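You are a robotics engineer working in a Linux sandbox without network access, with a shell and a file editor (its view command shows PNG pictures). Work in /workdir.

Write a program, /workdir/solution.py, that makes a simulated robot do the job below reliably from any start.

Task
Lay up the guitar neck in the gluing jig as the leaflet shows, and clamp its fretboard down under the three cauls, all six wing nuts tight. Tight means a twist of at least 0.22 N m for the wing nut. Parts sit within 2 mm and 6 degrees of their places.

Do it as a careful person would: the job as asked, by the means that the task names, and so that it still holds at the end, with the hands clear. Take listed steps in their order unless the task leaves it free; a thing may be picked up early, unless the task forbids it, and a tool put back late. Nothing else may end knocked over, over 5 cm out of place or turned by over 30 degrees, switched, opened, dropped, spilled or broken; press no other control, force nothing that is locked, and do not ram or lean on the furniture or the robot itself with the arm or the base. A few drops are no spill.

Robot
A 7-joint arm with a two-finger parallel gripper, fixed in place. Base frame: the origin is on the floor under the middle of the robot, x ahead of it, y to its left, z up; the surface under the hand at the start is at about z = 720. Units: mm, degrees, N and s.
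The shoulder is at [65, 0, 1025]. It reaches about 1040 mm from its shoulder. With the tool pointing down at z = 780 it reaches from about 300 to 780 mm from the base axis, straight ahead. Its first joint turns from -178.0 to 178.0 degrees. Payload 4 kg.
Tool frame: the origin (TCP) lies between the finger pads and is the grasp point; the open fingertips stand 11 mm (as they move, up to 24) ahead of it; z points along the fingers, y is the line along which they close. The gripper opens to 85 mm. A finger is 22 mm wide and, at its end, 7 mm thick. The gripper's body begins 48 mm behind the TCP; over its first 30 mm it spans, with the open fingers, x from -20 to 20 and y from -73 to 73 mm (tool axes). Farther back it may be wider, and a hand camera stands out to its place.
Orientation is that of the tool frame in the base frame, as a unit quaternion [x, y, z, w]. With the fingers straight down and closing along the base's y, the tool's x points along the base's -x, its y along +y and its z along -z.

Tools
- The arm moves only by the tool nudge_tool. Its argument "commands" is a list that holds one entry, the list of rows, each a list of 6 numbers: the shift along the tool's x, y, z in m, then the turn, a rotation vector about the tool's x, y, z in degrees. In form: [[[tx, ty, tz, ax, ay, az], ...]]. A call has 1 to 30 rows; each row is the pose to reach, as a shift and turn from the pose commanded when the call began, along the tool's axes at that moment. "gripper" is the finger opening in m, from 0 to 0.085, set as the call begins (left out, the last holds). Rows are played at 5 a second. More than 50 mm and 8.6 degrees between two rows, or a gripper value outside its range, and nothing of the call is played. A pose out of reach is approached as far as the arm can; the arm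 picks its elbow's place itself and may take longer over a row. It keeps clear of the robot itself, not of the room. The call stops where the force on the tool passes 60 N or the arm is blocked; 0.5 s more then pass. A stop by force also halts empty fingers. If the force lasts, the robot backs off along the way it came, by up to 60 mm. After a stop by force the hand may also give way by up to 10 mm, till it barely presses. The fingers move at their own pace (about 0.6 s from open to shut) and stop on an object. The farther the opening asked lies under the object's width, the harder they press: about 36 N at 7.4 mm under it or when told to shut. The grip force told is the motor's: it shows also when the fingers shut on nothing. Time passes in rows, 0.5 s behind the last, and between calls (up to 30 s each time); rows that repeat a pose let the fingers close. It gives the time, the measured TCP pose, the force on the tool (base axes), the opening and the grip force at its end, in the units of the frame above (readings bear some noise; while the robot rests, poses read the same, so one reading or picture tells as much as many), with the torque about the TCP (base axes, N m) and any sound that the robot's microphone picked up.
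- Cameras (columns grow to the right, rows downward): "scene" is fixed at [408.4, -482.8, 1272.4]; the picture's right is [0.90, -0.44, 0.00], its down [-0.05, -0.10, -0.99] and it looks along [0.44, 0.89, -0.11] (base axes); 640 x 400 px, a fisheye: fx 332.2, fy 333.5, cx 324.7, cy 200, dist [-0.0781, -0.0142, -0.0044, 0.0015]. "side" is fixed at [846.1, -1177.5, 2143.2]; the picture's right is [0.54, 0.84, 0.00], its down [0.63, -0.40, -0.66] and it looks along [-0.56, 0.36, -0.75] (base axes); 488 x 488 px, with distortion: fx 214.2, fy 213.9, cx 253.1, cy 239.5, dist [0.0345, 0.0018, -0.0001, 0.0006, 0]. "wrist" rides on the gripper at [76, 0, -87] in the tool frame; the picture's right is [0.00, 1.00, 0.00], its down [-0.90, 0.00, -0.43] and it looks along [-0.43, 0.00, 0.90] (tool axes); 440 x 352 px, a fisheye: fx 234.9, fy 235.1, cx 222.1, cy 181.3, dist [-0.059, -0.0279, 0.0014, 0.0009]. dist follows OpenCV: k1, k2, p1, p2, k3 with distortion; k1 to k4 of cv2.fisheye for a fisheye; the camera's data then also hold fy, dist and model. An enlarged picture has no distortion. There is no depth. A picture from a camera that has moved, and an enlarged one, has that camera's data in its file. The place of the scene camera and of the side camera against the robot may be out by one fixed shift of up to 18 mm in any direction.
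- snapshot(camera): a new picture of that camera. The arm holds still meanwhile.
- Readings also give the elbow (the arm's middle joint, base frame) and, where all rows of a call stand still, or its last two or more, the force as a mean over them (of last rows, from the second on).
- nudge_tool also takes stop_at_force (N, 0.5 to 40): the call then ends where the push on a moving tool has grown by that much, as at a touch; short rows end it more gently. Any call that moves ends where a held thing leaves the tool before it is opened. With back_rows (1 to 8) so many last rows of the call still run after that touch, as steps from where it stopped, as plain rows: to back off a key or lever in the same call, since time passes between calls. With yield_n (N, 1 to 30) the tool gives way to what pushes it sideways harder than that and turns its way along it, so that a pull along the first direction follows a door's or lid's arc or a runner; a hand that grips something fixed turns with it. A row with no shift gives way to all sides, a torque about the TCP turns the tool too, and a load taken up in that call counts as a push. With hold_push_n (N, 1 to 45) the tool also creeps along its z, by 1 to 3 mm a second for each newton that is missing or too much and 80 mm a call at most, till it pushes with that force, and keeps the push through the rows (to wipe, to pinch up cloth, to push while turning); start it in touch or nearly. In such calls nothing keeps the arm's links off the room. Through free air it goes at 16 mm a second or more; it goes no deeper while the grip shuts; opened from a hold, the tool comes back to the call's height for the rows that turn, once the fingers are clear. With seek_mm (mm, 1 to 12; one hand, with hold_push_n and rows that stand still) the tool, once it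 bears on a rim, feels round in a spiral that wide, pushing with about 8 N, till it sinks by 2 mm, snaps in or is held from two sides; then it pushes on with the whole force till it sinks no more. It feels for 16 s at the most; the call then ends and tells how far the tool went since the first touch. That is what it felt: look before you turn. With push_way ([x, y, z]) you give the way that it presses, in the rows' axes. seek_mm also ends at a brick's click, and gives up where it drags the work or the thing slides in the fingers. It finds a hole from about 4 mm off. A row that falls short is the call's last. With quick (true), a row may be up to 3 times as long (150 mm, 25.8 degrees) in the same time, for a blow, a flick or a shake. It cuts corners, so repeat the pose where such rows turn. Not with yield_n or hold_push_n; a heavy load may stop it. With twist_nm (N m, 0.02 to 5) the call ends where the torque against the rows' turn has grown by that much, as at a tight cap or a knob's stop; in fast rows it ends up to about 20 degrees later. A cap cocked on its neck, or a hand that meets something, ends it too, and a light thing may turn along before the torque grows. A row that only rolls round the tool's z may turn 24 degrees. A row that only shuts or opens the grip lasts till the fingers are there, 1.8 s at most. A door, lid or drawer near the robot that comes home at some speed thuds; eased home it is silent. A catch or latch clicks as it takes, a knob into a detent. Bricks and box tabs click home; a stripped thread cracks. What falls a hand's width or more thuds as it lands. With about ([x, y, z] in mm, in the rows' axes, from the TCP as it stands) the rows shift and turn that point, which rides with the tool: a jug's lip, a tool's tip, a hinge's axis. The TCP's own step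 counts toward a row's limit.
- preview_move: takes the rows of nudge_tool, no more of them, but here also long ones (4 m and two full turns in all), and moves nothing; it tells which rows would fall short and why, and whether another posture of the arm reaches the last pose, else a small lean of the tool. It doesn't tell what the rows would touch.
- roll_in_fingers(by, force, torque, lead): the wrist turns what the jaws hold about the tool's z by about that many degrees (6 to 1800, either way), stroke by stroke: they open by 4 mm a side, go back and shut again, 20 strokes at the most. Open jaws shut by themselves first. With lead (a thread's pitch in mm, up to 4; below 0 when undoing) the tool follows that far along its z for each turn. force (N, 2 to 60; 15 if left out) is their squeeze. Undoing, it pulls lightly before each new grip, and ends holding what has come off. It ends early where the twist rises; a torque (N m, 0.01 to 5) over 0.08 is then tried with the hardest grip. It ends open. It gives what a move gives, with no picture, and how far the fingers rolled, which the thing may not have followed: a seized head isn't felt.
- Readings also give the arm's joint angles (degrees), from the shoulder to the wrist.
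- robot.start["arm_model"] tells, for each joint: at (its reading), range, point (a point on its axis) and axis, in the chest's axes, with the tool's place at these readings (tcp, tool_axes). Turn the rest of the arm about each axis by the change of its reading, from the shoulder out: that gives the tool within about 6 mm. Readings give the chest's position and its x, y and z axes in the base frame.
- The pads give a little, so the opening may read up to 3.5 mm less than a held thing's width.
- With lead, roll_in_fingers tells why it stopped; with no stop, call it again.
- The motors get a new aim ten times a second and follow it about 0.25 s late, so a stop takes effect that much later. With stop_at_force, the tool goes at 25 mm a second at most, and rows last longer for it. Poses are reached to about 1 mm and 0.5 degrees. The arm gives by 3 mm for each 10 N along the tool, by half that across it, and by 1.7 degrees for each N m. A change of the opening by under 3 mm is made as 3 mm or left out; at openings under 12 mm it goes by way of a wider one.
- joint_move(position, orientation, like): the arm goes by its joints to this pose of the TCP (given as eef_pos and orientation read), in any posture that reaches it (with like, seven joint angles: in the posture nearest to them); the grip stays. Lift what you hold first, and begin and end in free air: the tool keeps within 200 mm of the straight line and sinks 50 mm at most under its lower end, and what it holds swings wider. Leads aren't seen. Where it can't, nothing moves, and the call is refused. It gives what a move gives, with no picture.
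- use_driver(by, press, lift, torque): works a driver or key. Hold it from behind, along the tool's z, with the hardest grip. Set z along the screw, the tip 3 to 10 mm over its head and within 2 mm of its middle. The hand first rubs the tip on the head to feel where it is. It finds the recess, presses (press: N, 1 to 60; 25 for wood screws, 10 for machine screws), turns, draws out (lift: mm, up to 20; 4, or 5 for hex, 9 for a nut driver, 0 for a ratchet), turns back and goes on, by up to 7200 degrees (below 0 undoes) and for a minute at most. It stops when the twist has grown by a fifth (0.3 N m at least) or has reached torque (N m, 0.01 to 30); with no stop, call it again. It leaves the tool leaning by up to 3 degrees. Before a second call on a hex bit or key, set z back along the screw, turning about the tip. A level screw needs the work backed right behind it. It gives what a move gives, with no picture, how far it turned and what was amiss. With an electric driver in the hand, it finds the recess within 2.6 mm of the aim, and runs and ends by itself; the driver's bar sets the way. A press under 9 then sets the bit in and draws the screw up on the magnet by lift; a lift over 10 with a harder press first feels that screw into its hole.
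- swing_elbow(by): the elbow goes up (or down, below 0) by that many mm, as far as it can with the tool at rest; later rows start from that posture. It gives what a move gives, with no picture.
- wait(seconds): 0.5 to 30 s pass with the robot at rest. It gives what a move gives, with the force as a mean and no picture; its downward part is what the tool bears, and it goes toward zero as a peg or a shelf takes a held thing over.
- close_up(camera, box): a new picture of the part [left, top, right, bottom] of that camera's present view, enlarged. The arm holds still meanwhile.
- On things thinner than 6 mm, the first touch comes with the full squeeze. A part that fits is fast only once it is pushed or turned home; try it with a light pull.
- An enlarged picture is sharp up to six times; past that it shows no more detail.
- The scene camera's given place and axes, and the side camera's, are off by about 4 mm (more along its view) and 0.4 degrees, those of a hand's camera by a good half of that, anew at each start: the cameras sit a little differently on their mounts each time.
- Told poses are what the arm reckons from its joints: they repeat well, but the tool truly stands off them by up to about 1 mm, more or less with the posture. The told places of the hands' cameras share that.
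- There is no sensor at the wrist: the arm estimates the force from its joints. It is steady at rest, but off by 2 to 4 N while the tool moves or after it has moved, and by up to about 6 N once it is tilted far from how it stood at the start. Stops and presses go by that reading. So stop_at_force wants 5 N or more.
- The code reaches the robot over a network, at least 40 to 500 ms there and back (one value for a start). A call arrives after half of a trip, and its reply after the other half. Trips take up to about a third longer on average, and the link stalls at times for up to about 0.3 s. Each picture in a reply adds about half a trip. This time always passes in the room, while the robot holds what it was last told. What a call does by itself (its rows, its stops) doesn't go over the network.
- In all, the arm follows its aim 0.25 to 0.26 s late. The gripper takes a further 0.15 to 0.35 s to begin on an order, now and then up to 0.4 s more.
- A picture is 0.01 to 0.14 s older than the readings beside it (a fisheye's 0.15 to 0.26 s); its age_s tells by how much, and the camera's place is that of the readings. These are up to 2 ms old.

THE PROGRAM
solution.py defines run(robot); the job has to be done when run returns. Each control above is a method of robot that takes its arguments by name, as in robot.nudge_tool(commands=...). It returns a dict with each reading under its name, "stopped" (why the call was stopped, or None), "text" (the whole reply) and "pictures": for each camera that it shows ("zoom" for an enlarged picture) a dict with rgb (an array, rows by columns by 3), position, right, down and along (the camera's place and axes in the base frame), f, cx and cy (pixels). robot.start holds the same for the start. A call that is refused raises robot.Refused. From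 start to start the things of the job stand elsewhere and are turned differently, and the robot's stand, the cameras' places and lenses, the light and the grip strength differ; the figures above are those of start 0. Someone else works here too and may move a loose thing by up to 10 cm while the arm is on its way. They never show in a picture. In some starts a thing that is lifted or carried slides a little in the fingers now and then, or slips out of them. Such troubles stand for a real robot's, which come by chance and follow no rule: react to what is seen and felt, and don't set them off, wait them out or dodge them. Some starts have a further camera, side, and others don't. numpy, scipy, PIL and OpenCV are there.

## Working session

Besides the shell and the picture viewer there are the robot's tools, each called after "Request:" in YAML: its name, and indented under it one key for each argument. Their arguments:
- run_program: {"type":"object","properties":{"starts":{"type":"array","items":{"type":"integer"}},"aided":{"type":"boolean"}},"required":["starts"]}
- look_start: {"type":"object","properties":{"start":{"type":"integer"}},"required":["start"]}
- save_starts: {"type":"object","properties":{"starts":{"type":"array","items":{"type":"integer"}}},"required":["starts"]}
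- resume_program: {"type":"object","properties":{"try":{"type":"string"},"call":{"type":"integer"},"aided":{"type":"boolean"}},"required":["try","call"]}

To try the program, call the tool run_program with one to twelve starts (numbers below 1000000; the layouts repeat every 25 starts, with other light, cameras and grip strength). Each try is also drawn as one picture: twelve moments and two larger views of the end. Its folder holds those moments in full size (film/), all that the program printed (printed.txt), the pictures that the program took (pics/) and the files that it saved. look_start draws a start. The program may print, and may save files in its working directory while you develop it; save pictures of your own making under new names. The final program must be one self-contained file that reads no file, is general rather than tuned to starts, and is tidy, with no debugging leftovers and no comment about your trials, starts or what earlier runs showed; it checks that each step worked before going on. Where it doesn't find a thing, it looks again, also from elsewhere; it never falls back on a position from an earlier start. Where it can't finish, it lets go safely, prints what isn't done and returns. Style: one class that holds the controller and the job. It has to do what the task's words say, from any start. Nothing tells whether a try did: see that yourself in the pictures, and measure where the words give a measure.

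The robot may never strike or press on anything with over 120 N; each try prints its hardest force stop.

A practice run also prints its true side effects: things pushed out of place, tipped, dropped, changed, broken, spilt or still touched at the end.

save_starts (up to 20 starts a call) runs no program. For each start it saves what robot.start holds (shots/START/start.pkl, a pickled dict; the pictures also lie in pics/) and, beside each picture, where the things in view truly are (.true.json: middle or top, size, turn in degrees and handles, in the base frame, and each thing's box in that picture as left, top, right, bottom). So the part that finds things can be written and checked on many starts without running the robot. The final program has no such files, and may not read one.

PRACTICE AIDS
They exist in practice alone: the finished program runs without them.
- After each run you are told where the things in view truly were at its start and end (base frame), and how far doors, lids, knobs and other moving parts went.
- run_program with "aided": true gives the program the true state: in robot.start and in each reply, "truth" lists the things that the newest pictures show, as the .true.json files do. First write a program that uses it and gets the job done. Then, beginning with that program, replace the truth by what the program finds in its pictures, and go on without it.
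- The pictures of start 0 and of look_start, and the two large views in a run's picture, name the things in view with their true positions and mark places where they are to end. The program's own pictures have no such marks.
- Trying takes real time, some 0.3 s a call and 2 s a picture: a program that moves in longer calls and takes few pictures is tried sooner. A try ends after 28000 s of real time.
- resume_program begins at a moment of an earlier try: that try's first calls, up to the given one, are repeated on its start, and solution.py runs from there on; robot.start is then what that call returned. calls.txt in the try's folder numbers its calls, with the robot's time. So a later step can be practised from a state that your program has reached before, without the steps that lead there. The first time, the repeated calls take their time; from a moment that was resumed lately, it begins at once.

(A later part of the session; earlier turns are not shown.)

```bash
cd /workdir; ls; wc -l src/*.py; ls dev; cat dev/build.sh
```

```text
__pycache__
dev
pics
runs
scan
shots
solution.py
src
start0
  140 src/a_head.py
  200 src/b_shapes.py
  137 src/b_world.py
  234 src/c_arm.py
   86 src/d_fit.py
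   75 src/d_jig.py
  246 src/e_parts.py
  103 src/f_plan.py
  140 src/g_handle.py
  149 src/h_job.py
  113 src/i_nuts.py
   68 src/j_work.py
 1691 total
base.py
build.sh
cal.pkl
data.py
ed.py
exp_a.py
exp_b.py
exp_c.py
exp_d.py
exp_data.py
exp_e.py
exp_f.py
exp_g.py
geo.py
harness.py
lay.py
mkstate.py
mont.py
mv.sh
off.py
pk.py
state.py
t1.py
t10.py
t11.py
t12.py
t13.py
t14.py
t15.py
t16.py
t17.py
t18.py
t19.py
t2.py
t20.py
t21.py
t22.py
t23.py
t24.py
t25.py
t26.py
t27.py
t28.py
t29.py
t3.py
t30.py
t31.py
t32.py
t33.py
t34.py
t35.py
t36.py
t37.py
t38.py
t39.py
t4.py
t40.py
t41.py
t5.py
t6.py
t7.py
t8.py
t9.py
#!/bin/bash
# build.sh [experiment]  -> solution.py
cd /workdir
if [ -z "$1" ]; then cat src/*.py > solution.py; else cat src/*.py dev/harness.py dev/state.py dev/$1.py > solution.py; fi
python3 -m py_compile solution.py && python3 -m pyflakes solution.py 2>/dev/null | grep -i undefined; wc -l solution.py
```

```bash
cd /workdir; cat src/a_head.py src/b_shapes.py src/b_world.py src/c_arm.py
```

```text
"""Lays up a guitar neck in its gluing jig and clamps the fretboard under three cauls.

Lengths are in mm, angles in degrees, poses are 4 x 4 matrices. The jig's frame has its origin on
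the bench between the middle studs, x toward the heel, y toward the leaflet and z up. Once the jig
is found, all poses are in that frame.
"""
from functools import lru_cache
from itertools import product
from types import SimpleNamespace

import cv2
import numpy as np
from scipy import ndimage
from scipy.spatial.transform import Rotation

BENCH_Z = 720.0
TRAVEL_Z = 135.0
ATTEMPTS = 8

# The jig.
BASE_TOP, NECK_TOP, HEAD_TOP, BOARD_TOP, CAUL_TOP, STUD_TOP = 16.0, 40.0, 41.0, 46.0, 65.0, 80.0
BASE_X, BASE_Y = (-405.5, 250.0), 61.0
NECK_X = (-221.35, 236.85)
CAUL_X, STUD_Y = (-170.0, 0.0, 170.0), 47.0
STUDS = [(x, y) for x in CAUL_X for y in (-STUD_Y, STUD_Y)]
PINS = [(-207.1, 12.0), (223.0, 12.0)]
HEADSTOCK = [(-228.9, 22.6), (-247.3, 24.2), (-274.7, 34.7), (-370.9, 38.7), (-381.6, 20.4), (-387.2, 0.0)]

# The wing nuts: the height of a nut's foot where the thread begins, the fingers' opening astride its wings,
# and the twists in N m at which running down and tightening end.
THREAD_TOP, PITCH, FORK, ROLL_LIMIT = 72.4, 1.25, 19.0, 135.0
RUNNING_TWIST, TIGHT_TWIST = 0.35, 0.6

BENCH = (-700.0, 415.0, -290.0, 300.0)
LEAFLET = (-310.0, 250.0, 85.0)
CABINET_X = -665.0
MAP_CORNER, MAP_SIZE = np.array([-900.0, -500.0]), (900, 1500)
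MARGINS, MARGIN_COSTS = (6, 4, 2, 1), np.array([0, 0.25, 1, 2.5])

# Colours, as the logarithm of red, green and blue over the bench's.
COLOURS = {'bench': (0.0, 0.0, 0.0), 'teal': (-0.3, 0.17, 0.24), 'cream': (0.35, 0.2, 0.13),
           'brown': (-0.11, -0.37, -0.56)}


def move(x=0.0, y=0.0, z=0.0):
    pose = np.eye(4)
    pose[:3, 3] = x, y, z
    return pose


def turn(x=0.0, y=0.0, z=0.0):
    """The pose that turns by a rotation vector."""
    pose = np.eye(4)
    pose[:3, :3] = cv2.Rodrigues(np.radians([x, y, z]))[0]
    return pose


def from_step(step):
    return move(*step[:3]) @ turn(*step[3:])


def to_step(pose):
    return np.r_[pose[:3, 3], Rotation.from_matrix(pose[:3, :3]).as_rotvec(degrees=True)]


def inverse(pose):
    return np.linalg.inv(pose)


def apply(pose, points):
    return np.asarray(points, float) @ pose[:3, :3].T + pose[:3, 3]


def heading(vector):
    return np.degrees(np.arctan2(vector[1], vector[0]))


def wrap(angle, period=360.0):
    return (angle + period / 2) % period - period / 2


def tool_pose(place, side, lean=0.0):
    """Fingers down at a place, the camera on the given side and the fingers leaning toward it."""
    return move(*place) @ turn(z=side) @ turn(x=180) @ turn(y=lean)


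def path(start, goal, pace=45.0):
    """Evenly spaced poses from a start to a goal, each within one row of the last."""
    shift, swing = goal[:3, 3] - start[:3, 3], to_step(inverse(start) @ goal)[3:]
    count = int(np.ceil(max(np.linalg.norm(shift) / pace, np.linalg.norm(swing) / 8, 1) - 0.03))
    return [move(*shift * share) @ start @ turn(*swing * share) for share in np.arange(1, count + 1) / count]


def apart(pose, other):
    """The distance and the angle between two poses."""
    return np.linalg.norm(to_step(inverse(pose) @ other).reshape(2, 3), axis=1)


def tip_length(opening):
    """How far the fingertips stand ahead of the TCP."""
    return 11 + 0.95 * (np.sqrt(57.15 ** 2 - (opening / 2 - 4.9) ** 2) - 43.04)


def to_pixels(picture, points):
    """The pixels at which points in the camera's own axes show."""
    depth = np.maximum(points[..., 2:], 1e-3)
    flat = points[..., :2] / depth
    if 'dist' in picture:
        radius = np.linalg.norm(flat, axis=-1, keepdims=True) + 1e-9
        angle = np.arctan(radius)
        bent = angle * (1 + sum(k * angle ** (2 * i + 2) for i, k in enumerate(picture['dist'])))
        flat = np.where(angle < 1.0, flat * bent / radius, 1e3)
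    return flat * [picture['f'], picture.get('fy', picture['f'])] + [picture['cx'], picture['cy']]


def sample(image, pixels):
    """An image's values at an array of pixels; NaN outside it."""
    pixels = np.clip(pixels, -1e3, 1e4).astype(np.float32)
    return cv2.remap(image, pixels, None, cv2.INTER_LINEAR, borderValue=[np.nan] * 4)


def grid(xs, ys, z=0.0):
    x, y = np.meshgrid(xs, ys)
    return np.stack([x, y, np.full(x.shape, z)], axis=-1)


def filled(outlines, shape):
    """A mask of the convex hulls of some sets of pixels."""
    mask = np.zeros(shape, np.uint8)
    for pixels in outlines:
        cv2.fillConvexPoly(mask, cv2.convexHull(np.round(np.clip(pixels, -2e4, 2e4) * 16).astype(np.int32)), 1, shift=4)
    return mask > 0


def camera_pose(picture):
    pose = move(*picture['position'])
    pose[:3, :3] = Rotation.from_matrix(np.c_[picture['right'], picture['down'], picture['along']]).as_matrix()
    return pose


def prism(outline, bottom, top):
    return np.array([(x, y, z) for z in (bottom, top) for x, y in outline], float)


def rectangle(x0, x1, y0, y1):
    return [(x0, y0), (x1, y0), (x1, y1), (x0, y1)]


def circle(x, y, radius, corners=16):
    angles = np.arange(corners) * 2 * np.pi / corners
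    return list(zip(x + radius * np.cos(angles), y + radius * np.sin(angles)))


def marks(chain, z=None, spacing=2.0, closed=True):
    """Points along a chain of corners, each with a second one just ahead. The inside is on the left."""
    corners = np.array([(x, y, z) for x, y in chain]) if z is not None else chain
    pairs = []
    for a, b in zip(corners, np.roll(corners, -1, axis=0)[:len(corners) - (not closed)]):
        length = np.linalg.norm(b - a) + 1e-9
        count = int(np.ceil(length / spacing))
        points = a + (b - a) * (np.arange(count)[:, None] + 0.5) / count
        pairs.append(np.stack([points, points + (b - a) / length * 0.1], axis=1))
    return np.concatenate(pairs)


def neck_half_width(x):
    return 26.7 + 0.0132 * x


def neck_marks():
    """The edges of the bare neck's bright top."""
    head, heel = NECK_X
    rim = [(head, -neck_half_width(head)), (heel, -neck_half_width(heel)),
           (heel, neck_half_width(heel)), (head, neck_half_width(head))]
    half = [(-214.65, 5.05), (-193.85, 5.05), (-193.85, 3.43), (208.05, 3.43)]
    chains = [rim, half + [(x, -y) for x, y in half[::-1]]]
    chains += [rectangle(-180.9, 200.85, y - 2.73, y + 2.73)[::-1] for y in (-14, 14)]
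    pairs = np.concatenate([marks(chain, NECK_TOP, 1.0) for chain in chains])
    across = abs(pairs[:, 1, 1] - pairs[:, 0, 1]) > 0.05
    return pairs[across | (np.arange(len(pairs)) % 6 == 0)]


def hand_slices(opening):
    """A finger's cross-sections from its tip back: z, half width, inner and outer y."""
    tip, inner = tip_length(opening), opening / 2
    return [(tip - back, half, inner, inner + thick) for back, half, thick in
            ((0, 11, 7.5), (14, 11, 7.5), (24, 14, 16), (43, 16, 31), (62, 20, 32))]


def block(length, width, bottom, top):
    return prism(rectangle(-length / 2, length / 2, -width / 2, width / 2), bottom, top)


def wing_nut_pieces():
    outline = [(6.3, 9.0), (7.0, 1.75), (13.0, 4.3), (18.6, 11.7), (18.9, 16.9), (15.4, 20.0), (10.1, 17.0)]
    wings = [np.array([(x, sign * y, z) for x in (-1.5, 1.5) for y, z in outline]) for sign in (-1, 1)]
    return [prism(circle(0, 0, 7.25), 0, 9)] + wings


class Kind(SimpleNamespace):
    __eq__, __hash__ = object.__eq__, object.__hash__


def kind(name, count, pieces, rests, bite, offsets=(0,), faces=False):
    """A sort of part: its convex pieces, and the turns in which it may lie.

    The fingers close along its y, at one of the offsets from its middle, with their tips as far under
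    its top as the bite. Where faces is set, pictures show the upper face better than the whole outline.
    """
    corners = np.vstack(pieces)
    skin = np.vstack([marks(ring, spacing=1.0)[:, 0] for piece in pieces for ring in np.split(piece, 2)])
    return Kind(name=name, count=count, pieces=pieces, corners=corners, skin=skin, size=np.ptp(corners, axis=0),
                middle=(corners.min(axis=0) + corners.max(axis=0)) / 2, rests=[turn(*rest) for rest in rests],
                long=np.ptp(corners[:, 0]) > 200, bite=bite, offsets=offsets, faces=faces)


ROD = kind('truss rod', 1, [block(402, 6.2, 0, 9)], [(0, 0, 0)], 6.0, (-20, -35, -50, 0, 25, 45))
STRIP = kind('carbon strip', 2, [block(380, 4.9, 0, 9)], [(0, 0, 0)], 6.0, (0, -20, 20, -38, 38, -60, 60), faces=True)
BOARD = kind('fretboard', 1, [prism([(-229, -22), (229, -28), (229, 28), (-229, 22)], 0, 6)], [(0, 0, 0)], 4.8,
             (12, 20, 28, 40, -36, -50))
BONE = kind('bone nut', 1, [block(44, 6, 0, 12)], [(0, 0, 0), (90, 0, 0)], 5.0, (0, -4, 4, -8, 8, -11, 11, -13, 13), faces=True)
CAUL = kind('caul', 3, [block(118, 22, 3, 19), block(64, 22, 0, 3)], [(0, 0, 0), (90, 0, 0), (-90, 0, 0), (180, 0, 0)], 11.0,
            (0, -10, 10, -25, 25, -40, 40), faces=True)
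NUT = kind('wing nut', 6, wing_nut_pieces(), [(0, 90, 0), (0, 118, 0), (0, 0, 0)], 13.0, (0, -4, 4, -8, 8))
WING_TIPS, ON_WING_TIPS = (0, 0, 14), NUT.rests[1]
KINDS = (BOARD, ROD, STRIP, CAUL, NUT, BONE)


def ramp(values, low, high):
    return np.clip((values - low) / (high - low), 0, 1)


def likeness(sort, light, red, yellow):
    """How much pixels look like a part, from their brightness, red over green and green over blue."""
    if sort is ROD:
        return ramp(-yellow, 0.14, 0.48)
    if sort is STRIP:
        grey = ramp(red, -0.05, 0.0) * ramp(-red, -0.26, -0.18) * ramp(yellow, -0.35, -0.24) * ramp(-yellow, -0.03, 0.04)
        return ramp(red - yellow, 0.04, 0.16) * grey * ramp(-light, -0.25, 0.15)
    if sort is BOARD:
        return ramp(red, 0.06, 0.28) * ramp(-yellow, -0.17, -0.08)
    if sort is BONE:
        return ramp(light + red, 0.03, 0.42) * ramp(-yellow, -0.14, -0.04) * ramp(red, -0.1, 0.02)
    if sort is CAUL:
        return ramp(light + red, -0.1, 0.35) * ramp(red, 0.02, 0.16) * ramp(-yellow, -0.5, -0.35)
    return ramp(yellow, 0.2, 0.5)


def shown_pieces(sort, pose):
    """The pieces whose outline a picture from above shows."""
    if not sort.faces:
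        return sort.pieces
    axis = abs(pose[2, :3]).argmax()
    up = np.eye(3)[axis] * np.sign(pose[2, axis])
    faces = [piece[piece @ up > (sort.corners @ up).max() - 4] for piece in sort.pieces]
    return [face for face in faces if len(face)]


def silhouette(pieces, view, pose):
    """Marks round the outline of convex pieces that stand at a pose before the camera."""
    pixels = [to_pixels(view.picture, apply(pose, piece)).astype(np.float32) for piece in pieces]
    orders = [cv2.convexHull(corners, clockwise=True, returnPoints=False).ravel() for corners in pixels]
    spacing = 1.0 if np.ptp(pieces[0], axis=0).max() < 60 else 2.0
    outline = []
    for index, (piece, order) in enumerate(zip(pieces, orders)):
        pairs = marks(piece[order], spacing=spacing)
        for other in range(len(pieces)):
            if other != index:
                hull = pixels[other][orders[other]]
                places = to_pixels(view.picture, apply(pose, pairs[:, 0]))
                pairs = pairs[np.array([cv2.pointPolygonTest(hull, tuple(place), True) < -2 for place in places], bool)]
        outline.append(pairs)
    return np.concatenate(outline)


def resting(sort, rest, x, y, yaw, floor):
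    """The pose of a part that lies with its middle over a place."""
    pose = turn(z=yaw) @ rest @ move(*-sort.middle)
    return move(x, y, floor - apply(pose, sort.corners)[:, 2].min()) @ pose


def centre(part):
    return apply(part.pose, part.kind.middle)


def bottom(part):
    return apply(part.pose, part.kind.corners)[:, 2].min()


def top_of(part):
    return apply(part.pose, part.kind.corners)[:, 2].max()


def upright(part):
    return part.pose[2, 2] > 0.9


def rolled(nut):
    return abs(nut.pose[2, 1]) > 0.14 and not upright(nut)


def level_axes(part):
    """Axes in a part's middle with z up, and x along a bar or y along a wing nut's wings."""
    yaw = heading(part.pose[:3, 1]) - 90 if part.kind is NUT else heading(part.pose[:3, 0])
    return move(*centre(part)) @ turn(z=yaw)


def ring_template(mask, gap, width, yaw=None):
    """A filter that gives the mean inside a mask less the mean in a ring round it.

    With the yaw of an oblong mask, the ring's two short ends count as much as its long sides.
    """
    distance = ndimage.distance_transform_edt(~mask)
    zones = [(distance > gap) & (distance <= gap + width)]
    if yaw is not None:
        span = np.arange(len(mask)) - len(mask) // 2
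        across = abs(apply(turn(z=-yaw), grid(span, span))[..., 1])
        ends = across <= across[mask].max()
        zones = [zones[0] & ends, zones[0] & ~ends]
    return (mask / mask.sum() - np.mean([zone / zone.sum() for zone in zones], axis=0)).astype(np.float32)


def covers(part, points, margin):
    """Which points lie within a part's outline from above, widened by a margin."""
    axes = level_axes(part)
    extent = abs(apply(inverse(axes) @ part.pose, part.kind.corners)[:, :2]).max(axis=0)
    return (abs(apply(inverse(axes), points)[..., :2]) < extent + margin).all(axis=-1)


def on_jig(points):
    return (points[..., 0] > BASE_X[0]) & (points[..., 0] < BASE_X[1]) & (abs(points[..., 1]) < BASE_Y)


def on_bench(points, margin):
    """Which points lie over the bench, widened by a margin, but not over the leaflet."""
    x, y = points[..., 0], points[..., 1]
    leaflet = (y > LEAFLET[2]) & (x > LEAFLET[0]) & (x < LEAFLET[1])
    return (x > BENCH[0] - margin) & (x < BENCH[1] + margin) & (y > BENCH[2] - margin) & (y < BENCH[3]) & ~leaflet


def fixtures():
    """The outlines and heights of what is fixed on the bench."""
    head, heel = NECK_X
    shapes = [(rectangle(*BASE_X, -BASE_Y, BASE_Y), BASE_TOP), (rectangle(-336, -315, -BASE_Y, BASE_Y), 44),
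              (HEADSTOCK + [(x, -y) for x, y in HEADSTOCK[::-1]], HEAD_TOP),
              ([(x, sign * neck_half_width(x)) for x, sign in ((head, -1), (heel, -1), (heel, 1), (head, 1))], NECK_TOP),
              (rectangle(-438.7, -346.3, -240.7, -112.7), 2), (rectangle(-900, CABINET_X, -250, 400), 300)]
    shapes += [(circle(x, y, 4), STUD_TOP) for x, y in STUDS]
    shapes += [(circle(x, y, radius), top) for x in (-424.6, -360) for y in (-128, -177, -226.6) for radius, top in ((7, 4), (3, 8))]
    shapes += [(rectangle(x - 8, x + 8, -252, -82), 8) for x in (-225.5, 75)] + [(rectangle(-225.5, 75, -227, -213), 3)]
    shapes += [(rectangle(x - 8, x + 8, y - 9, y + 9), 13) for x in (-225.5, 75) for y in (-147.5, -113.5)]
    return shapes + [(rectangle(*LEAFLET[:2], LEAFLET[2] + back, 400), 15 + 1.4 * back) for back in range(0, 200, 10)]


def height_map(parts):
    """The height of the fixtures and of some parts, for each square millimetre of the bench."""
    shapes = fixtures()
    for corners in (apply(part.pose, piece) for part in parts for piece in part.kind.pieces):
        shapes.append((cv2.convexHull(corners[:, :2].astype(np.float32))[:, 0], corners[:, 2].max()))
< truncated lines 360-430 >
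...      middle = offset + (apply(inverse(axes) @ part.pose, WING_TIPS)[0] if lying_nut and not closing else 0)
        between = skin[abs(skin[:, 0] - middle) < 11]
        if not len(between):
            continue
        low, high = between.min(axis=0), between.max(axis=0)
        for side, lean in product((0, 180), leans):
            pose = tool_pose((0, 0, 0), side, lean)
            width = high[1] - low[1]
            tips = apply(pose, [(x, y * width / 2, tip_length(width)) for x in (-11, 11) for y in (-1, 1)])
            x, y, _ = tips.mean(axis=0)
            if lean:
                x = tips[tips[:, 2].argmin(), 0] + np.sign(pose[0, 2]) * np.clip(80 / abs(lean), 1.5, 11)
            depth = max(high[2] - (30 if closing else bite), low[2] + 0.4)
            pose = axes @ move(middle - x, (low[1] + high[1]) / 2 - y, depth - tips[:, 2].min()) @ pose
            cost = abs(lean) / 30 + abs(offset - sort.offsets[0]) / min(sort.size[0], 80) + bool(closing % 90)
            cost += 2 * (lying_nut and not closing and rolled(part))
            yield SimpleNamespace(pose=pose, width=width, cost=cost, closing=closing, offset=offset,
                                  square=closing in ((0, 90) if sort is BONE else (0,)))


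def pinch(part, pose, width):
    """How the pads of a hand at a pose meet a part: its width between them, and how far within their
    rims it touches. That depth is 0 where the two touches do not face each other."""
    skin = apply(inverse(pose) @ part.pose, part.kind.skin)
    within = np.minimum(11 - abs(skin[:, 0]), tip_length(width) - skin[:, 2])
    if (within > 1).sum() < 4:
        return width, 0.0
    low, high = skin[within > 0, 1].min(), skin[within > 0, 1].max()
    sides = [(abs(skin[:, 1] - y) < 1) & (within > 0.8) for y in (low, high)]
    if not all(side.any() for side in sides) or abs(low + high) > 4 or high - low < 4:
        return width, 0.0
    skew = np.linalg.norm(skin[sides[0], None, ::2] - skin[sides[1], ::2], axis=-1).min()
    return high - low, min(within[side].max() for side in sides) * (skew < 0.37 * (high - low))


def fork_play(opening):
    """How far fingers astride a wing nut turn before they meet its wings."""
    return heading((11, opening / 2)) - 7.5


def search(spacing, reach, yaw=0.0):
    """Offsets in x, y and yaw round an aim, the nearest first."""
    steps = range(-4, 5)
    offsets = [(spacing * (i + j / 2), spacing * j * 0.866, yaw * k) for i in steps for j in steps for k in ((0, -1, 1) if yaw else (0,))]
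    distance = [np.linalg.norm([x, y, spacing * 1.2 * bool(turned)]) for x, y, turned in offsets]
    return [offsets[index] for index in np.argsort(distance, kind='stable') if distance[index] <= reach]


class Trouble(Exception):
    """A step did not work and has to be tried afresh."""


class NeckJob:
    """The controller and the job."""

    def __init__(self, robot):
        self.robot = robot
        model = robot.start['arm_model']
        joints = np.array(model['point'])
        self.shoulder = joints[1] + robot.start['chest position']
        self.links = np.linalg.norm([joints[3] - joints[1], joints[5] - joints[3], model['tcp'] - joints[5]], axis=1)
        self.frame = move(z=BENCH_Z)
        self.mount_error = np.eye(4)
        self.lens = robot.start['pictures']['wrist']
        self.note(robot.start)
        self.mount = inverse(self.measured) @ camera_pose(self.lens)
        self.reset_aim()
        self.bench_colour = None
        self.parts, self.doubtful = [], []
        self.surveyed, self.astray = False, False
        self.held = None

    # ------------------------------------------------------------------ moving

    @property
    def tool(self):
        return inverse(self.frame) @ self.measured

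    @property
    def aim(self):
        return inverse(self.frame) @ self.commanded

    def note(self, reply):
        self.reply = reply
        self.measured = move(*reply['eef_pos'])
        self.measured[:3, :3] = Rotation.from_quat(reply['orientation']).as_matrix()
        self.gap = reply['finger_gap']

    def reset_aim(self):
        self.commanded = self.measured.copy()
        self.aim_doubt = np.diag([0.6] * 3 + [0.25] * 3) ** 2

    def play(self, poses, touching=False, **options):
        """Plays up to 30 poses as rows. Tells whether the call was stopped."""
        start = inverse(self.aim)
        rows = [list(to_step(start @ pose) * ([0.001] * 3 + [1] * 3)) for pose in poses]
        self.note(self.robot.nudge_tool(commands=[rows], **options))
        if self.reply['stopped']:
            self.reset_aim()
            if self.held and 'left the tool' in self.reply['stopped']:
                lost, self.held = self.held.part, None
                raise Trouble(f'the {lost.kind.name} slipped out of the fingers')
        else:
            self.follow_aim(start @ poses[-1], touching)
        return bool(self.reply['stopped'])

    def follow_aim(self, step, touching):
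        """Rows count from the commanded pose, which is never told: a Kalman filter keeps track of it."""
        self.commanded = self.commanded @ step
        back = step[:3, :3].T
        carry = np.kron(np.eye(2), back)
        carry[:3, 3:] = back @ np.cross(step[:3, 3], np.eye(3)) * np.pi / 180
        length = np.linalg.norm(step[:3, 3])
        self.aim_doubt = carry @ self.aim_doubt @ carry.T + np.diag([0.05 + length / 1000] * 3 + [0.02] * 3) ** 2
        if touching:
            return
        if (apart(self.commanded, self.measured) > (8, 3)).any():
            self.reset_aim()
            return
        miss = to_step(inverse(self.commanded) @ self.measured)
        noise = np.diag([0.3 + length / 400] * 3 + [0.12 + length / 2000] * 3) ** 2
        gain = self.aim_doubt @ np.linalg.inv(self.aim_doubt + noise)
        self.commanded = self.commanded @ from_step(gain @ miss)
        self.aim_doubt = self.aim_doubt - gain @ self.aim_doubt

    def posture(self, pose):
        """The arm at a pose, with its elbow up.

        Gives its stretch, the upper arm's lean, the forearm's heading and pitch, and the wrist's swivel, bend and roll.
        """
        tool = self.frame @ pose
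        upper, fore, hand = self.links
        wrist = tool[:3, 3] - hand * tool[:3, 2] - self.shoulder
        stretch = np.linalg.norm(wrist)
        droop = np.arccos(np.clip((stretch ** 2 + fore ** 2 - upper ** 2) / (2 * stretch * fore), -1, 1))
        rise = np.arcsin(wrist[2] / stretch)
        lean, pitch = 90 - np.degrees(rise + np.arcsin(fore * np.sin(droop) / upper)), np.degrees(droop - rise)
        x, y, z = ((turn(z=heading(wrist)) @ turn(y=pitch)).T @ tool)[:3, :3].T
        hinge = np.array([0, -z[2], z[1]])
        return np.array([stretch, lean, heading(wrist), pitch,
                         heading(hinge[1:]), np.degrees(np.arccos(z[0])), heading((-hinge @ y, hinge @ x))])

    def strain(self, pose):
        """Near 0 for an easy pose, over 1 for one that the arm should not be sent to."""
        stretch, lean, _, _, swivel, bend, roll = self.posture(pose)
        return max((stretch - 600) / (sum(self.links[:2]) - 612), (380 - stretch) / 80, (24 - lean) / 12,
                   (abs(swivel) - 40) / 80, (bend - 90) / 22, (48 - bend) / 28, (abs(roll) - 100) / 58, 0)

    def outward(self, place):
        """The direction from the shoulder to a place."""
        return heading(np.array(place[:2]) - apply(inverse(self.frame), self.shoulder)[:2])

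    def way(self, start, goal, pace):
        """Poses along the straight line to a goal, over which the wrist's joints turn evenly."""
        first, last = (self.posture(pose)[2:] for pose in (start, goal))
        last[0] = first[0] + wrap(last[0] - first[0])

        def between(share):
            side, pitch, swivel, bend, roll = first + (last - first) * share
            pose = inverse(self.frame) @ turn(z=side) @ turn(y=pitch) @ turn(x=swivel) @ turn(y=bend + 90) @ turn(z=180 - roll)
            pose[:3, 3] = (start + (goal - start) * share)[:3, 3]
            return pose

        probes = [between(share) for share in np.linspace(0, 1, 7)]
        count = int(6 * max((apart(a, b) / (pace, 7.9)).max() for a, b in zip(probes, probes[1:]))) + 1
        return [between(share) for share in np.linspace(0, 1, count + 1)]

    def run_rows(self, poses, **options):
        """Plays any number of poses. Tells whether a call was stopped."""
        for first in range(0, len(poses), 30):
            chunk = poses[first:first + 30]
            joint = path(self.aim, chunk[0])[:-1] if first else []
            if joint and self.play(joint, **options) or self.play(chunk, **options):
                return True
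        return False

    def line(self, goal, pace=45.0, rest=1, **options):
        """Moves straight to a goal. Tells whether the move was stopped."""
        return self.run_rows(path(self.aim, goal, pace) + [goal] * rest, **options)

    def safe_lifts(self, poses):
        """How far the hand has to be raised at some poses to be safely over everything, and its part too."""
        heights = height_map([part for part in self.parts if not self.held or part is not self.held.part])
        heights = np.maximum(heights, cv2.dilate(np.clip(heights, 16, 100), np.ones((41, 41))))
        points = hand_points(0, 85)
        if self.held:
            width = round(self.held.width)
            points = np.vstack([hand_points(width, width), apply(self.held.grip, self.held.part.kind.skin)])
        return np.array([max((height_at(heights, swept) + 10 - swept[:, 2]).max(), 0)
                         for swept in (apply(pose, points) for pose in poses)])

    def route(self, goal):
        """Poses that lead to a goal over everything on the bench. A part is carried low, so that it cannot fall far."""
        pace, stops = 26.0 if self.held else 45.0, []
        if (apart(self.aim, move(z=self.aim[2, 3] - goal[2, 3]) @ goal) > (15, 10)).any():
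            stops = self.way(self.aim, goal, pace)
            heights = np.array([pose[2, 3] for pose in stops])
            levels = np.maximum(heights + self.safe_lifts(stops), 0 if self.held else TRAVEL_Z)
            levels = np.maximum(levels, ndimage.maximum_filter1d(np.where(levels > heights, levels, 0), 3))
            stops = [move(z=lift) @ pose for pose, lift in zip(stops, levels - heights)]
        return [pose for a, b in zip([self.aim] + stops, stops + [goal]) for pose in path(a, b, pace)] + [goal]

    def travel(self, goal, **options):
        """Goes to a goal through free air. A move that ends early without having met anything is taken up once more."""
        self.unwind()
        if self.run_rows(self.route(goal), **options):
            if np.linalg.norm(self.reply['wrist_force']) > 8 or 'force' in self.reply['stopped'] or self.run_rows(self.route(goal)):
                raise Trouble('the arm was stopped on its way')
        if abs(self.reply['joint angles'][2]) > 40:
            self.note(self.robot.swing_elbow(by=200))
        for _ in range(3):
            if (apart(self.tool, goal) > (1.5, 0.7)).any():
                self.line(goal, rest=2)
        if (apart(self.tool, goal) > (4, 2)).any():
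            raise Trouble('the arm did not reach its goal')

    def lookout(self, side):
        """A pose high over the bench, in a direction from the shoulder."""
        x, y, _ = apply(inverse(self.frame), self.shoulder) + apply(turn(z=side), (510, 0, 0))
        return tool_pose((x, y, 340), side, 18)

    def unwind(self):
        """Turns an arm back that is twisted or flipped over, for it would soon meet the ends of its joints."""
        _, shoulder, twist, _, _, wrist, _ = self.reply['joint angles']
        if (min(shoulder, wrist) < 0 or abs(twist) > 60) and not self.held:
            self.line(move(z=max(220 - self.aim[2, 3], 0)) @ self.aim)
            pose = self.lookout(self.outward(self.tool[:3, 3]))
            _, lean, side, pitch, _, bend, _ = self.posture(pose)
            pose = self.frame @ pose
            self.note(self.robot.joint_move(position=list(pose[:3, 3]), like=[side, lean, 0, 90 + pitch - lean, 0, bend, 0],
                                            orientation=list(Rotation.from_matrix(pose[:3, :3]).as_quat())))
            self.reset_aim()

    def set_fingers(self, opening):
        self.play([self.aim], touching=True, gripper=opening / 1000)

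    # ------------------------------------------------------------------ taking pictures

    def camera(self, view):
        return inverse(self.frame) @ view.told @ self.mount_error

    def pixels(self, view, points):
        return to_pixels(view.picture, apply(inverse(self.camera(view)), points))

    def shoot(self, target=None, size=None):
        """A wrist picture: the whole one, or an enlarged one of a square round a target."""
        if target is None:
            picture = self.robot.snapshot(camera='wrist')['pictures']['wrist']
        else:
            seen = apply(inverse(self.tool @ self.mount @ self.mount_error), target)
            height, width = self.lens['rgb'].shape[:2]
            half = np.clip(self.lens['f'] * size / 2 / np.linalg.norm(seen), 37, height / 2 - 1)
            middle = np.clip(to_pixels(self.lens, seen), half, [width - half, height - half])
            box = [int(edge) for edge in np.r_[middle - half, middle + half]]
            picture = self.robot.close_up(camera='wrist', box=box)['pictures']['zoom']
        return self.as_view(picture)

    def as_view(self, picture):
        smooth = cv2.GaussianBlur(picture['rgb'].astype(np.float32), (0, 0), 0.8)
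        view = SimpleNamespace(picture=picture, told=camera_pose(picture), log=np.log(smooth + 8))
        view.hidden = self.hidden(view, self.gap)
        return view

    def view_pose(self, target, distance, side, lean=0.0, slant=0.0):
        """The tool's pose with the camera at a distance from a target, its view slanting toward its side."""
        pose = tool_pose((0, 0, 0), side, lean)
        eye = target - distance * tool_pose((0, 0, 0), side, slant)[:3, 2]
        return move(*eye - apply(pose, self.mount[:3, 3])) @ pose

    def look(self, target, size, distance, side=None, lean=10.0, slant=0.0):
        """Looks down at a square round a target, more from the side where the arm's reach asks for it."""
        target = np.array(target, float)
        out = self.outward(target)
        side = out if side is None else side
        poses = [self.view_pose(target, distance, out + wrap(side - out) * share, lean + more + extra, slant + more)
                 for more in (0, 8, 16, 24, 32, -10, -20) for share in (1, 0.7, 0.4, 0) for extra in (0, 15)]
        lifts = self.safe_lifts(poses)
        poses = [move(z=lift) @ pose for pose, lift in zip(poses, lifts)]
        costs = np.maximum([self.strain(pose) for pose in poses], 0.85) + np.maximum(lifts - 25, 0) / 200
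        self.travel(poses[costs.argmin()], gripper=0.085)
        return self.shoot(target, size)
```

```bash
cd /workdir; sed -n 18,95p src/b_world.py
```

```text
    for corners in (apply(part.pose, piece) for part in parts for piece in part.kind.pieces):
        shapes.append((cv2.convexHull(corners[:, :2].astype(np.float32))[:, 0], corners[:, 2].max()))
    heights = np.zeros(MAP_SIZE, np.float32)
    for outline, top in sorted(shapes, key=lambda shape: shape[1]):
        cv2.fillPoly(heights, [np.round((outline - MAP_CORNER) * 16).astype(np.int32)], float(top), shift=4)
    return heights


def height_at(heights, points):
    cells = np.clip(np.round(points[..., :2] - MAP_CORNER).astype(int), 0, np.subtract(MAP_SIZE[::-1], 1))
    return heights[..., cells[..., 1], cells[..., 0]]


def seated(part, heights):
    """The pose in which a part would rest on what is under it. A bar or a caul may slope."""
    sort, axes, pose = part.kind, level_axes(part), part.pose
    rest = max(sort.rests, key=lambda rest: rest[2, :3] @ pose[2, :3])
    if sort.long or sort is CAUL:
        along = np.arange(3, sort.size[0] - 2) - sort.size[0] / 2
        profile = height_at(heights, apply(axes, grid(along, np.array([-0.2, 0.2]) * sort.size[1]))).max(axis=0)
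        slopes = np.linspace(-1, 1, 501) * (0.25 if sort.long else 0.6)
        levels = (profile - slopes[:, None] * along).max(axis=1)
        slope = turn(y=-heading((1, slopes[levels.argmin()])))
        return move(z=levels.min() - axes[2, 3]) @ axes @ slope @ resting(sort, rest, 0, 0, 0, 0)
    if sort is not NUT or upright(part):
        pose = axes @ rest @ move(*-sort.middle)
    skin = apply(pose, sort.skin)
    return move(z=np.percentile(height_at(heights, skin) - skin[:, 2], 99.5)) @ pose


def widened(heights):
    """A height map for each margin, with everything on it wider by that margin."""
    return np.array([cv2.dilate(heights, cv2.getStructuringElement(cv2.MORPH_ELLIPSE, (2 * margin + 1,) * 2))
                     for margin in MARGINS])


@lru_cache(maxsize=None)
def hand_points(narrow, wide):
    """Points on the hand's outside, while its fingers go from one opening to another."""
    rings = []
    for opening in (narrow, wide):
        slices = np.array(hand_slices(opening))[::-1]
        for z in slices[-1, 0] - np.r_[0:24:3, 24:70:6]:
            half, inner, outer = (np.interp(z, slices[:, 0], column) for column in slices.T[1:])
            rings += [marks(rectangle(-half, half, sign * inner, sign * outer), z, 3.0) for sign in (-1, 1)]
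    reach = min(wide / 2 + 38, 73)
    solids = [(rectangle(-20, 20, -reach, reach), -48, -78), (circle(0, 0, 46), -78, -360),
              (rectangle(58, 93, -16, 16), -79, -120), (rectangle(40, 90, -46, 46), -135, -185),
              (rectangle(-72, -37, -22, 22), -110, -165)]
    rings += [marks(outline, z, 7.0) for outline, front, back in solids for z in np.linspace(front, back, (front - back) // 12 + 2)]
    return np.concatenate(rings)[:, 0]


FINGERTIPS = np.array([(x, y, tip_length(0)) for x in (-11, 11) for y in (-7.5, 7.5)])


def fingertip_pose(place, side, lean):
    """The tool's pose with the lowest part of its shut fingertips at a place."""
    pose = tool_pose((0, 0, 0), side, lean)
    corners = apply(pose, FINGERTIPS)
    return move(*place - corners[corners[:, 2] < corners[:, 2].min() + 0.1].mean(axis=0)) @ pose


def grasp_poses(part, closings):
    """Poses of the hand round a part, with the fingers closing at some angles to the part's y."""
    sort = part.kind
    lying_nut = sort is NUT and not upright(part)
    bite = 30 if lying_nut else 6 if sort is CAUL and not upright(part) else sort.bite
    leans = (0, -10, 10, -20, 20, -30, 30, -40, 40, 50, 60) if sort in (NUT, BONE) else (0, -8, 8, -16, 16, -25, 25)
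    for closing, offset in product(closings, sort.offsets):
        axes = level_axes(part) @ turn(z=closing)
        skin = apply(inverse(axes) @ part.pose, sort.skin)
        middle = offset + (apply(inverse(axes) @ part.pose, WING_TIPS)[0] if lying_nut and not closing else 0)
        between = skin[abs(skin[:, 0] - middle) < 11]
        if not len(between):
            continue
        low, high = between.min(axis=0), between.max(axis=0)
        for side, lean in product((0, 180), leans):
```

```bash
cd /workdir; cat src/d_fit.py src/d_jig.py
```

```text
    # ------------------------------------------------------------------ fitting shapes to pictures

    def hidden(self, view, opening):
        """The pixels of a picture that the fingers may cover."""
        finger = np.array([(x * (half + 1.5), y, z + 1.5) for z, half, inner, outer in hand_slices(opening)
                           for x in (-1, 1) for y in (inner - 1.5, outer + 1.5)])
        return filled([to_pixels(view.picture, apply(inverse(self.mount @ self.mount_error), finger * [1, sign, 1]))
                       for sign in (-1, 1)], view.log.shape[:2])

    def edges_near(self, view, image, pairs, reach):
        """Where an image falls off most steeply across each mark (in camera axes), within a reach in mm."""
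        pixels = to_pixels(view.picture, pairs)
        along = pixels[:, 1] - pixels[:, 0]
        normals = along[:, ::-1] * [-1, 1] / (np.linalg.norm(along, axis=1, keepdims=True) + 1e-9)
        scale = view.picture['f'] / np.maximum(pairs[:, 0, 2], 1)
        offsets = (reach * scale + 4)[:, None] * np.linspace(-1, 1, 49)
        places = pixels[:, :1] + normals[:, None] * offsets[..., None]
        lift = normals[:, None] * 1.2
        fall = sample(image, places - lift) - sample(image, places + lift)
        seen = np.isfinite(fall[:, 16:33]).all(axis=1)
        fall = np.nan_to_num(fall)
        rows = np.arange(len(fall))
        best = (fall * np.exp(-np.linspace(-1, 1, 49) ** 2))[:, 1:-1].argmax(axis=1) + 1
        before, peak, after = (fall[rows, best + shift] for shift in (-1, 0, 1))
        between = np.clip((after - before) / np.maximum(4 * peak - 2 * before - 2 * after, 1e-6), -1, 1)
        offset = offsets[rows, best] + between * (offsets[:, 1] - offsets[:, 0])
        return SimpleNamespace(points=pixels[:, 0] + normals * offset[:, None], normals=normals, scale=scale,
                               seen=seen, weight=seen * np.clip(peak / 0.12, 0, 1) ** 2)

    def fit(self, sights, place, doubt, reaches, spent=0.0):
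        """Fits a shape's edges to pictures.

        A sight is a view, an image that is high inside the shape, and a function that gives the shape's
        marks for its pose before the camera. place(change, view) is that pose; doubt is how large each
        number of the change, with what earlier fits have spent of it, may be. Gives the change and the share of marks that lie on an edge.
        A further number, the last, takes up how far blur swells the shape.
        """
        change, spent, share = np.zeros(len(doubt) + 1), np.r_[np.zeros(len(doubt)) + spent, 0], 0.0
        doubt = np.r_[doubt, 0.5]
        for reach in reaches:
            found = []
            for view, image, outline in sights:
                pose = place(change[:-1], view)
                pairs = outline(view, pose)
                if len(pairs):
                    found.append((view, pairs[:, 0], self.edges_near(view, image, apply(pose, pairs), reach)))
            if not found or sum(edges.seen.sum() for _, _, edges in found) < 8:
                return change[:-1], 0.0

            def misses(trial, found=found):
                return np.concatenate([
                    (((to_pixels(view.picture, apply(place(trial[:-1], view), points)) - edges.points)
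                      * edges.normals).sum(axis=1) + trial[-1]) / edges.scale for view, points, edges in found])

            weight = np.concatenate([edges.weight for _, _, edges in found])
            trust = np.concatenate([edges.weight / max(edges.seen.sum(), 40) for _, _, edges in found]) / 0.02 ** 2
            miss = misses(change)
            slopes = np.stack([(misses(change + step) - miss) / 0.01 for step in np.eye(len(doubt)) * 0.01], axis=1)
            step = np.zeros(len(doubt))
            for spread in (1.0, 0.5, 0.3, 0.3):
                heavy = slopes.T * trust / (1 + ((miss + slopes @ step) / (spread * reach)) ** 2) ** 2
                step = -np.linalg.solve(heavy @ slopes + np.diag(doubt ** -2), heavy @ miss + (change + spent) / doubt ** 2)
            change = change + step
            share = (weight * (abs(miss + slopes @ step) < 0.5)).sum() / sum(edges.seen.sum() for _, _, edges in found)
        return change[:-1], share

    def brightness(self, view):
        """A picture's brightness, as a share of its bright parts'."""
        image = np.exp(view.log).mean(axis=-1)
        return np.where(view.hidden, np.nan, image / np.percentile(image, 90)).astype(np.float32)

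    def calibrate(self, views, height_doubt):
        """Fits the jig's pose and the error of the camera's mount to pictures of the bare neck."""
        pairs = neck_marks()

        def place(change, view):
            return inverse(view.told @ self.mount_error @ from_step(change[6:])) @ self.frame @ from_step(change[:6])

        sights = [(view, self.brightness(view), lambda *_: pairs) for view in views]
        doubt = [5, 5, height_doubt, 0.02, 0.02, 1, 2.5, 2.5, 5, 0.25, 0.25, 0.25]
        known = np.r_[0, 0, 0, 0, 0, 0, to_step(self.mount_error)]
        change, share = self.fit(sights, place, doubt, [4, 4, 3, 2, 1, 0.6, 0.6], known)
        self.frame = self.frame @ from_step(change[:6])
        self.mount_error = self.mount_error @ from_step(change[6:])
        return share

    # ------------------------------------------------------------------ finding the jig

    def match_jig(self, view):
        """The jig's best rough pose in a wide picture, and how well it matches."""
        step = 4.0
        corner = self.camera(view)[:2, 3] - 800
        ground = grid(*(corner + np.arange(0, 1600, step)[:, None]).T, 35)
        top = sample(view.log, self.pixels(view, ground))
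        teal = cv2.blur(np.nan_to_num(top[..., 1:].min(axis=-1) - top[..., 0]), (7, 7))[::2, ::2]
        anchors = ground[::2, ::2].reshape(-1, 3)[np.argsort(-teal.ravel())[:500], :2]
        along = np.arange(-215, 235, 15.0)
        patches = [('teal', grid([-375, -360, -345, -305, -290, -275], [-24, -8, 8, 24])),
                   ('cream', grid(along, [-20, 0, 20])), ('brown', grid(along, [-44, 44])),
                   ('brown', grid([-398], [-40, -20, 0, 20, 40])), ('bench', grid(np.arange(-390, 250, 30.0), [-78, 78])),
                   ('bench', grid([-440, -425, 270, 285], [-40, -20, 0, 20, 40]))]
        points = np.vstack([patch.reshape(-1, 3) for _, patch in patches]) + [310, 0, 0]
        wanted = np.vstack([np.tile(COLOURS[name], (patch.size // 3, 1)) for name, patch in patches])
        wanted = wanted - wanted.mean(axis=0)
        wanted -= 0.6 * wanted.mean(axis=-1, keepdims=True)
        best = -1.0, None
        for yaw in range(0, 360, 2):
            seen = sample(top, (apply(turn(z=yaw), points)[:, :2] + anchors[:, None] - corner) / step)
            inside = np.isfinite(seen)
            seen = np.nan_to_num(seen)
            seen = (seen - seen.sum(axis=1, keepdims=True) / (inside.sum(axis=1, keepdims=True) + 1e-6)) * inside
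            seen -= 0.6 * seen.mean(axis=-1, keepdims=True)
            match = (seen * wanted).sum(axis=(1, 2)) / np.sqrt((seen ** 2).sum(axis=(1, 2)) * (wanted ** 2).sum() + 1e-9)
            if match.max() > best[0]:
                best = match.max(), move(*anchors[match.argmax()]) @ turn(z=yaw) @ move(x=310)
        return best

    def find_jig(self):
        """Looks over the bench from high up until the jig shows."""
        start = self.outward(self.tool[:3, 3])
        found = []
        for swing in (0, -35, 35, -70, 70):
            self.travel(self.lookout(start + swing), gripper=0.085)
            found.append(self.match_jig(self.shoot()))
            match, pose = max(found, key=lambda item: item[0])
            if match > 0.75:
                break
        if match < 0.55:
            raise Trouble('the jig was not found')
        self.frame = self.frame @ pose

    def align_jig(self, views):
        """Shifts the jig's pose to where the neck's edges match the pictures best."""
        pairs = neck_marks()[::2]
        inward = (pairs[:, 1] - pairs[:, 0])[:, [1, 0, 2]] * [-15, 15, 0]
        corner = np.array([-290, -80])
        ground = grid(np.arange(600) + corner[0], np.arange(160) + corner[1], NECK_TOP)
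        top = self.from_above([view.log.mean(axis=-1) for view in views], views, ground)
        shifts = grid(np.arange(-34, 35), np.arange(-20, 21)).reshape(-1, 1, 3)
        best = -1.0, None
        for yaw in np.arange(-3, 3.1, 0.25):
            inner, outer = (sample(top, (apply(turn(z=yaw), pairs[:, 0] + sign * inward) + shifts)[..., :2] - corner)
                            for sign in (1, -1))
            match = np.nanmean(np.clip(inner - outer, -0.3, 0.3), axis=1)
            if match.max() > best[0]:
                best = match.max(), move(*shifts[match.argmax(), 0]) @ turn(z=yaw)
        self.frame = self.frame @ best[1]

    def measure_jig(self):
        """Measures the jig's pose and the camera's mount: by pictures from several sides, and by touch."""
        self.align_jig([self.look((x, -10, 10), 310, 330, side=90) for x in (-150, 150)])
        views = []
        for x, side, lean, distance in ((190, 90, 10, 260), (-195, 90, 10, 260), (-195, 180, 0, 170), (-195, 0, 20, 170),
                                        (0, 90, 0, 170), (190, 0, 0, 170), (190, 180, 20, 170)):
            views.append(self.look((x, 0, NECK_TOP), 130, distance, side, lean))
            if len(views) > 1:
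                self.calibrate(views, 1.0)
        heights = [self.feel(x, 0, NECK_TOP, 7) for x in (100, -100)]
        self.frame = self.frame @ move(z=np.mean(heights) - NECK_TOP)
        if self.calibrate(views, 0.01) < 0.7 or np.ptp(heights) > 2:
            raise Trouble('the neck does not show where the jig seemed to be')
```

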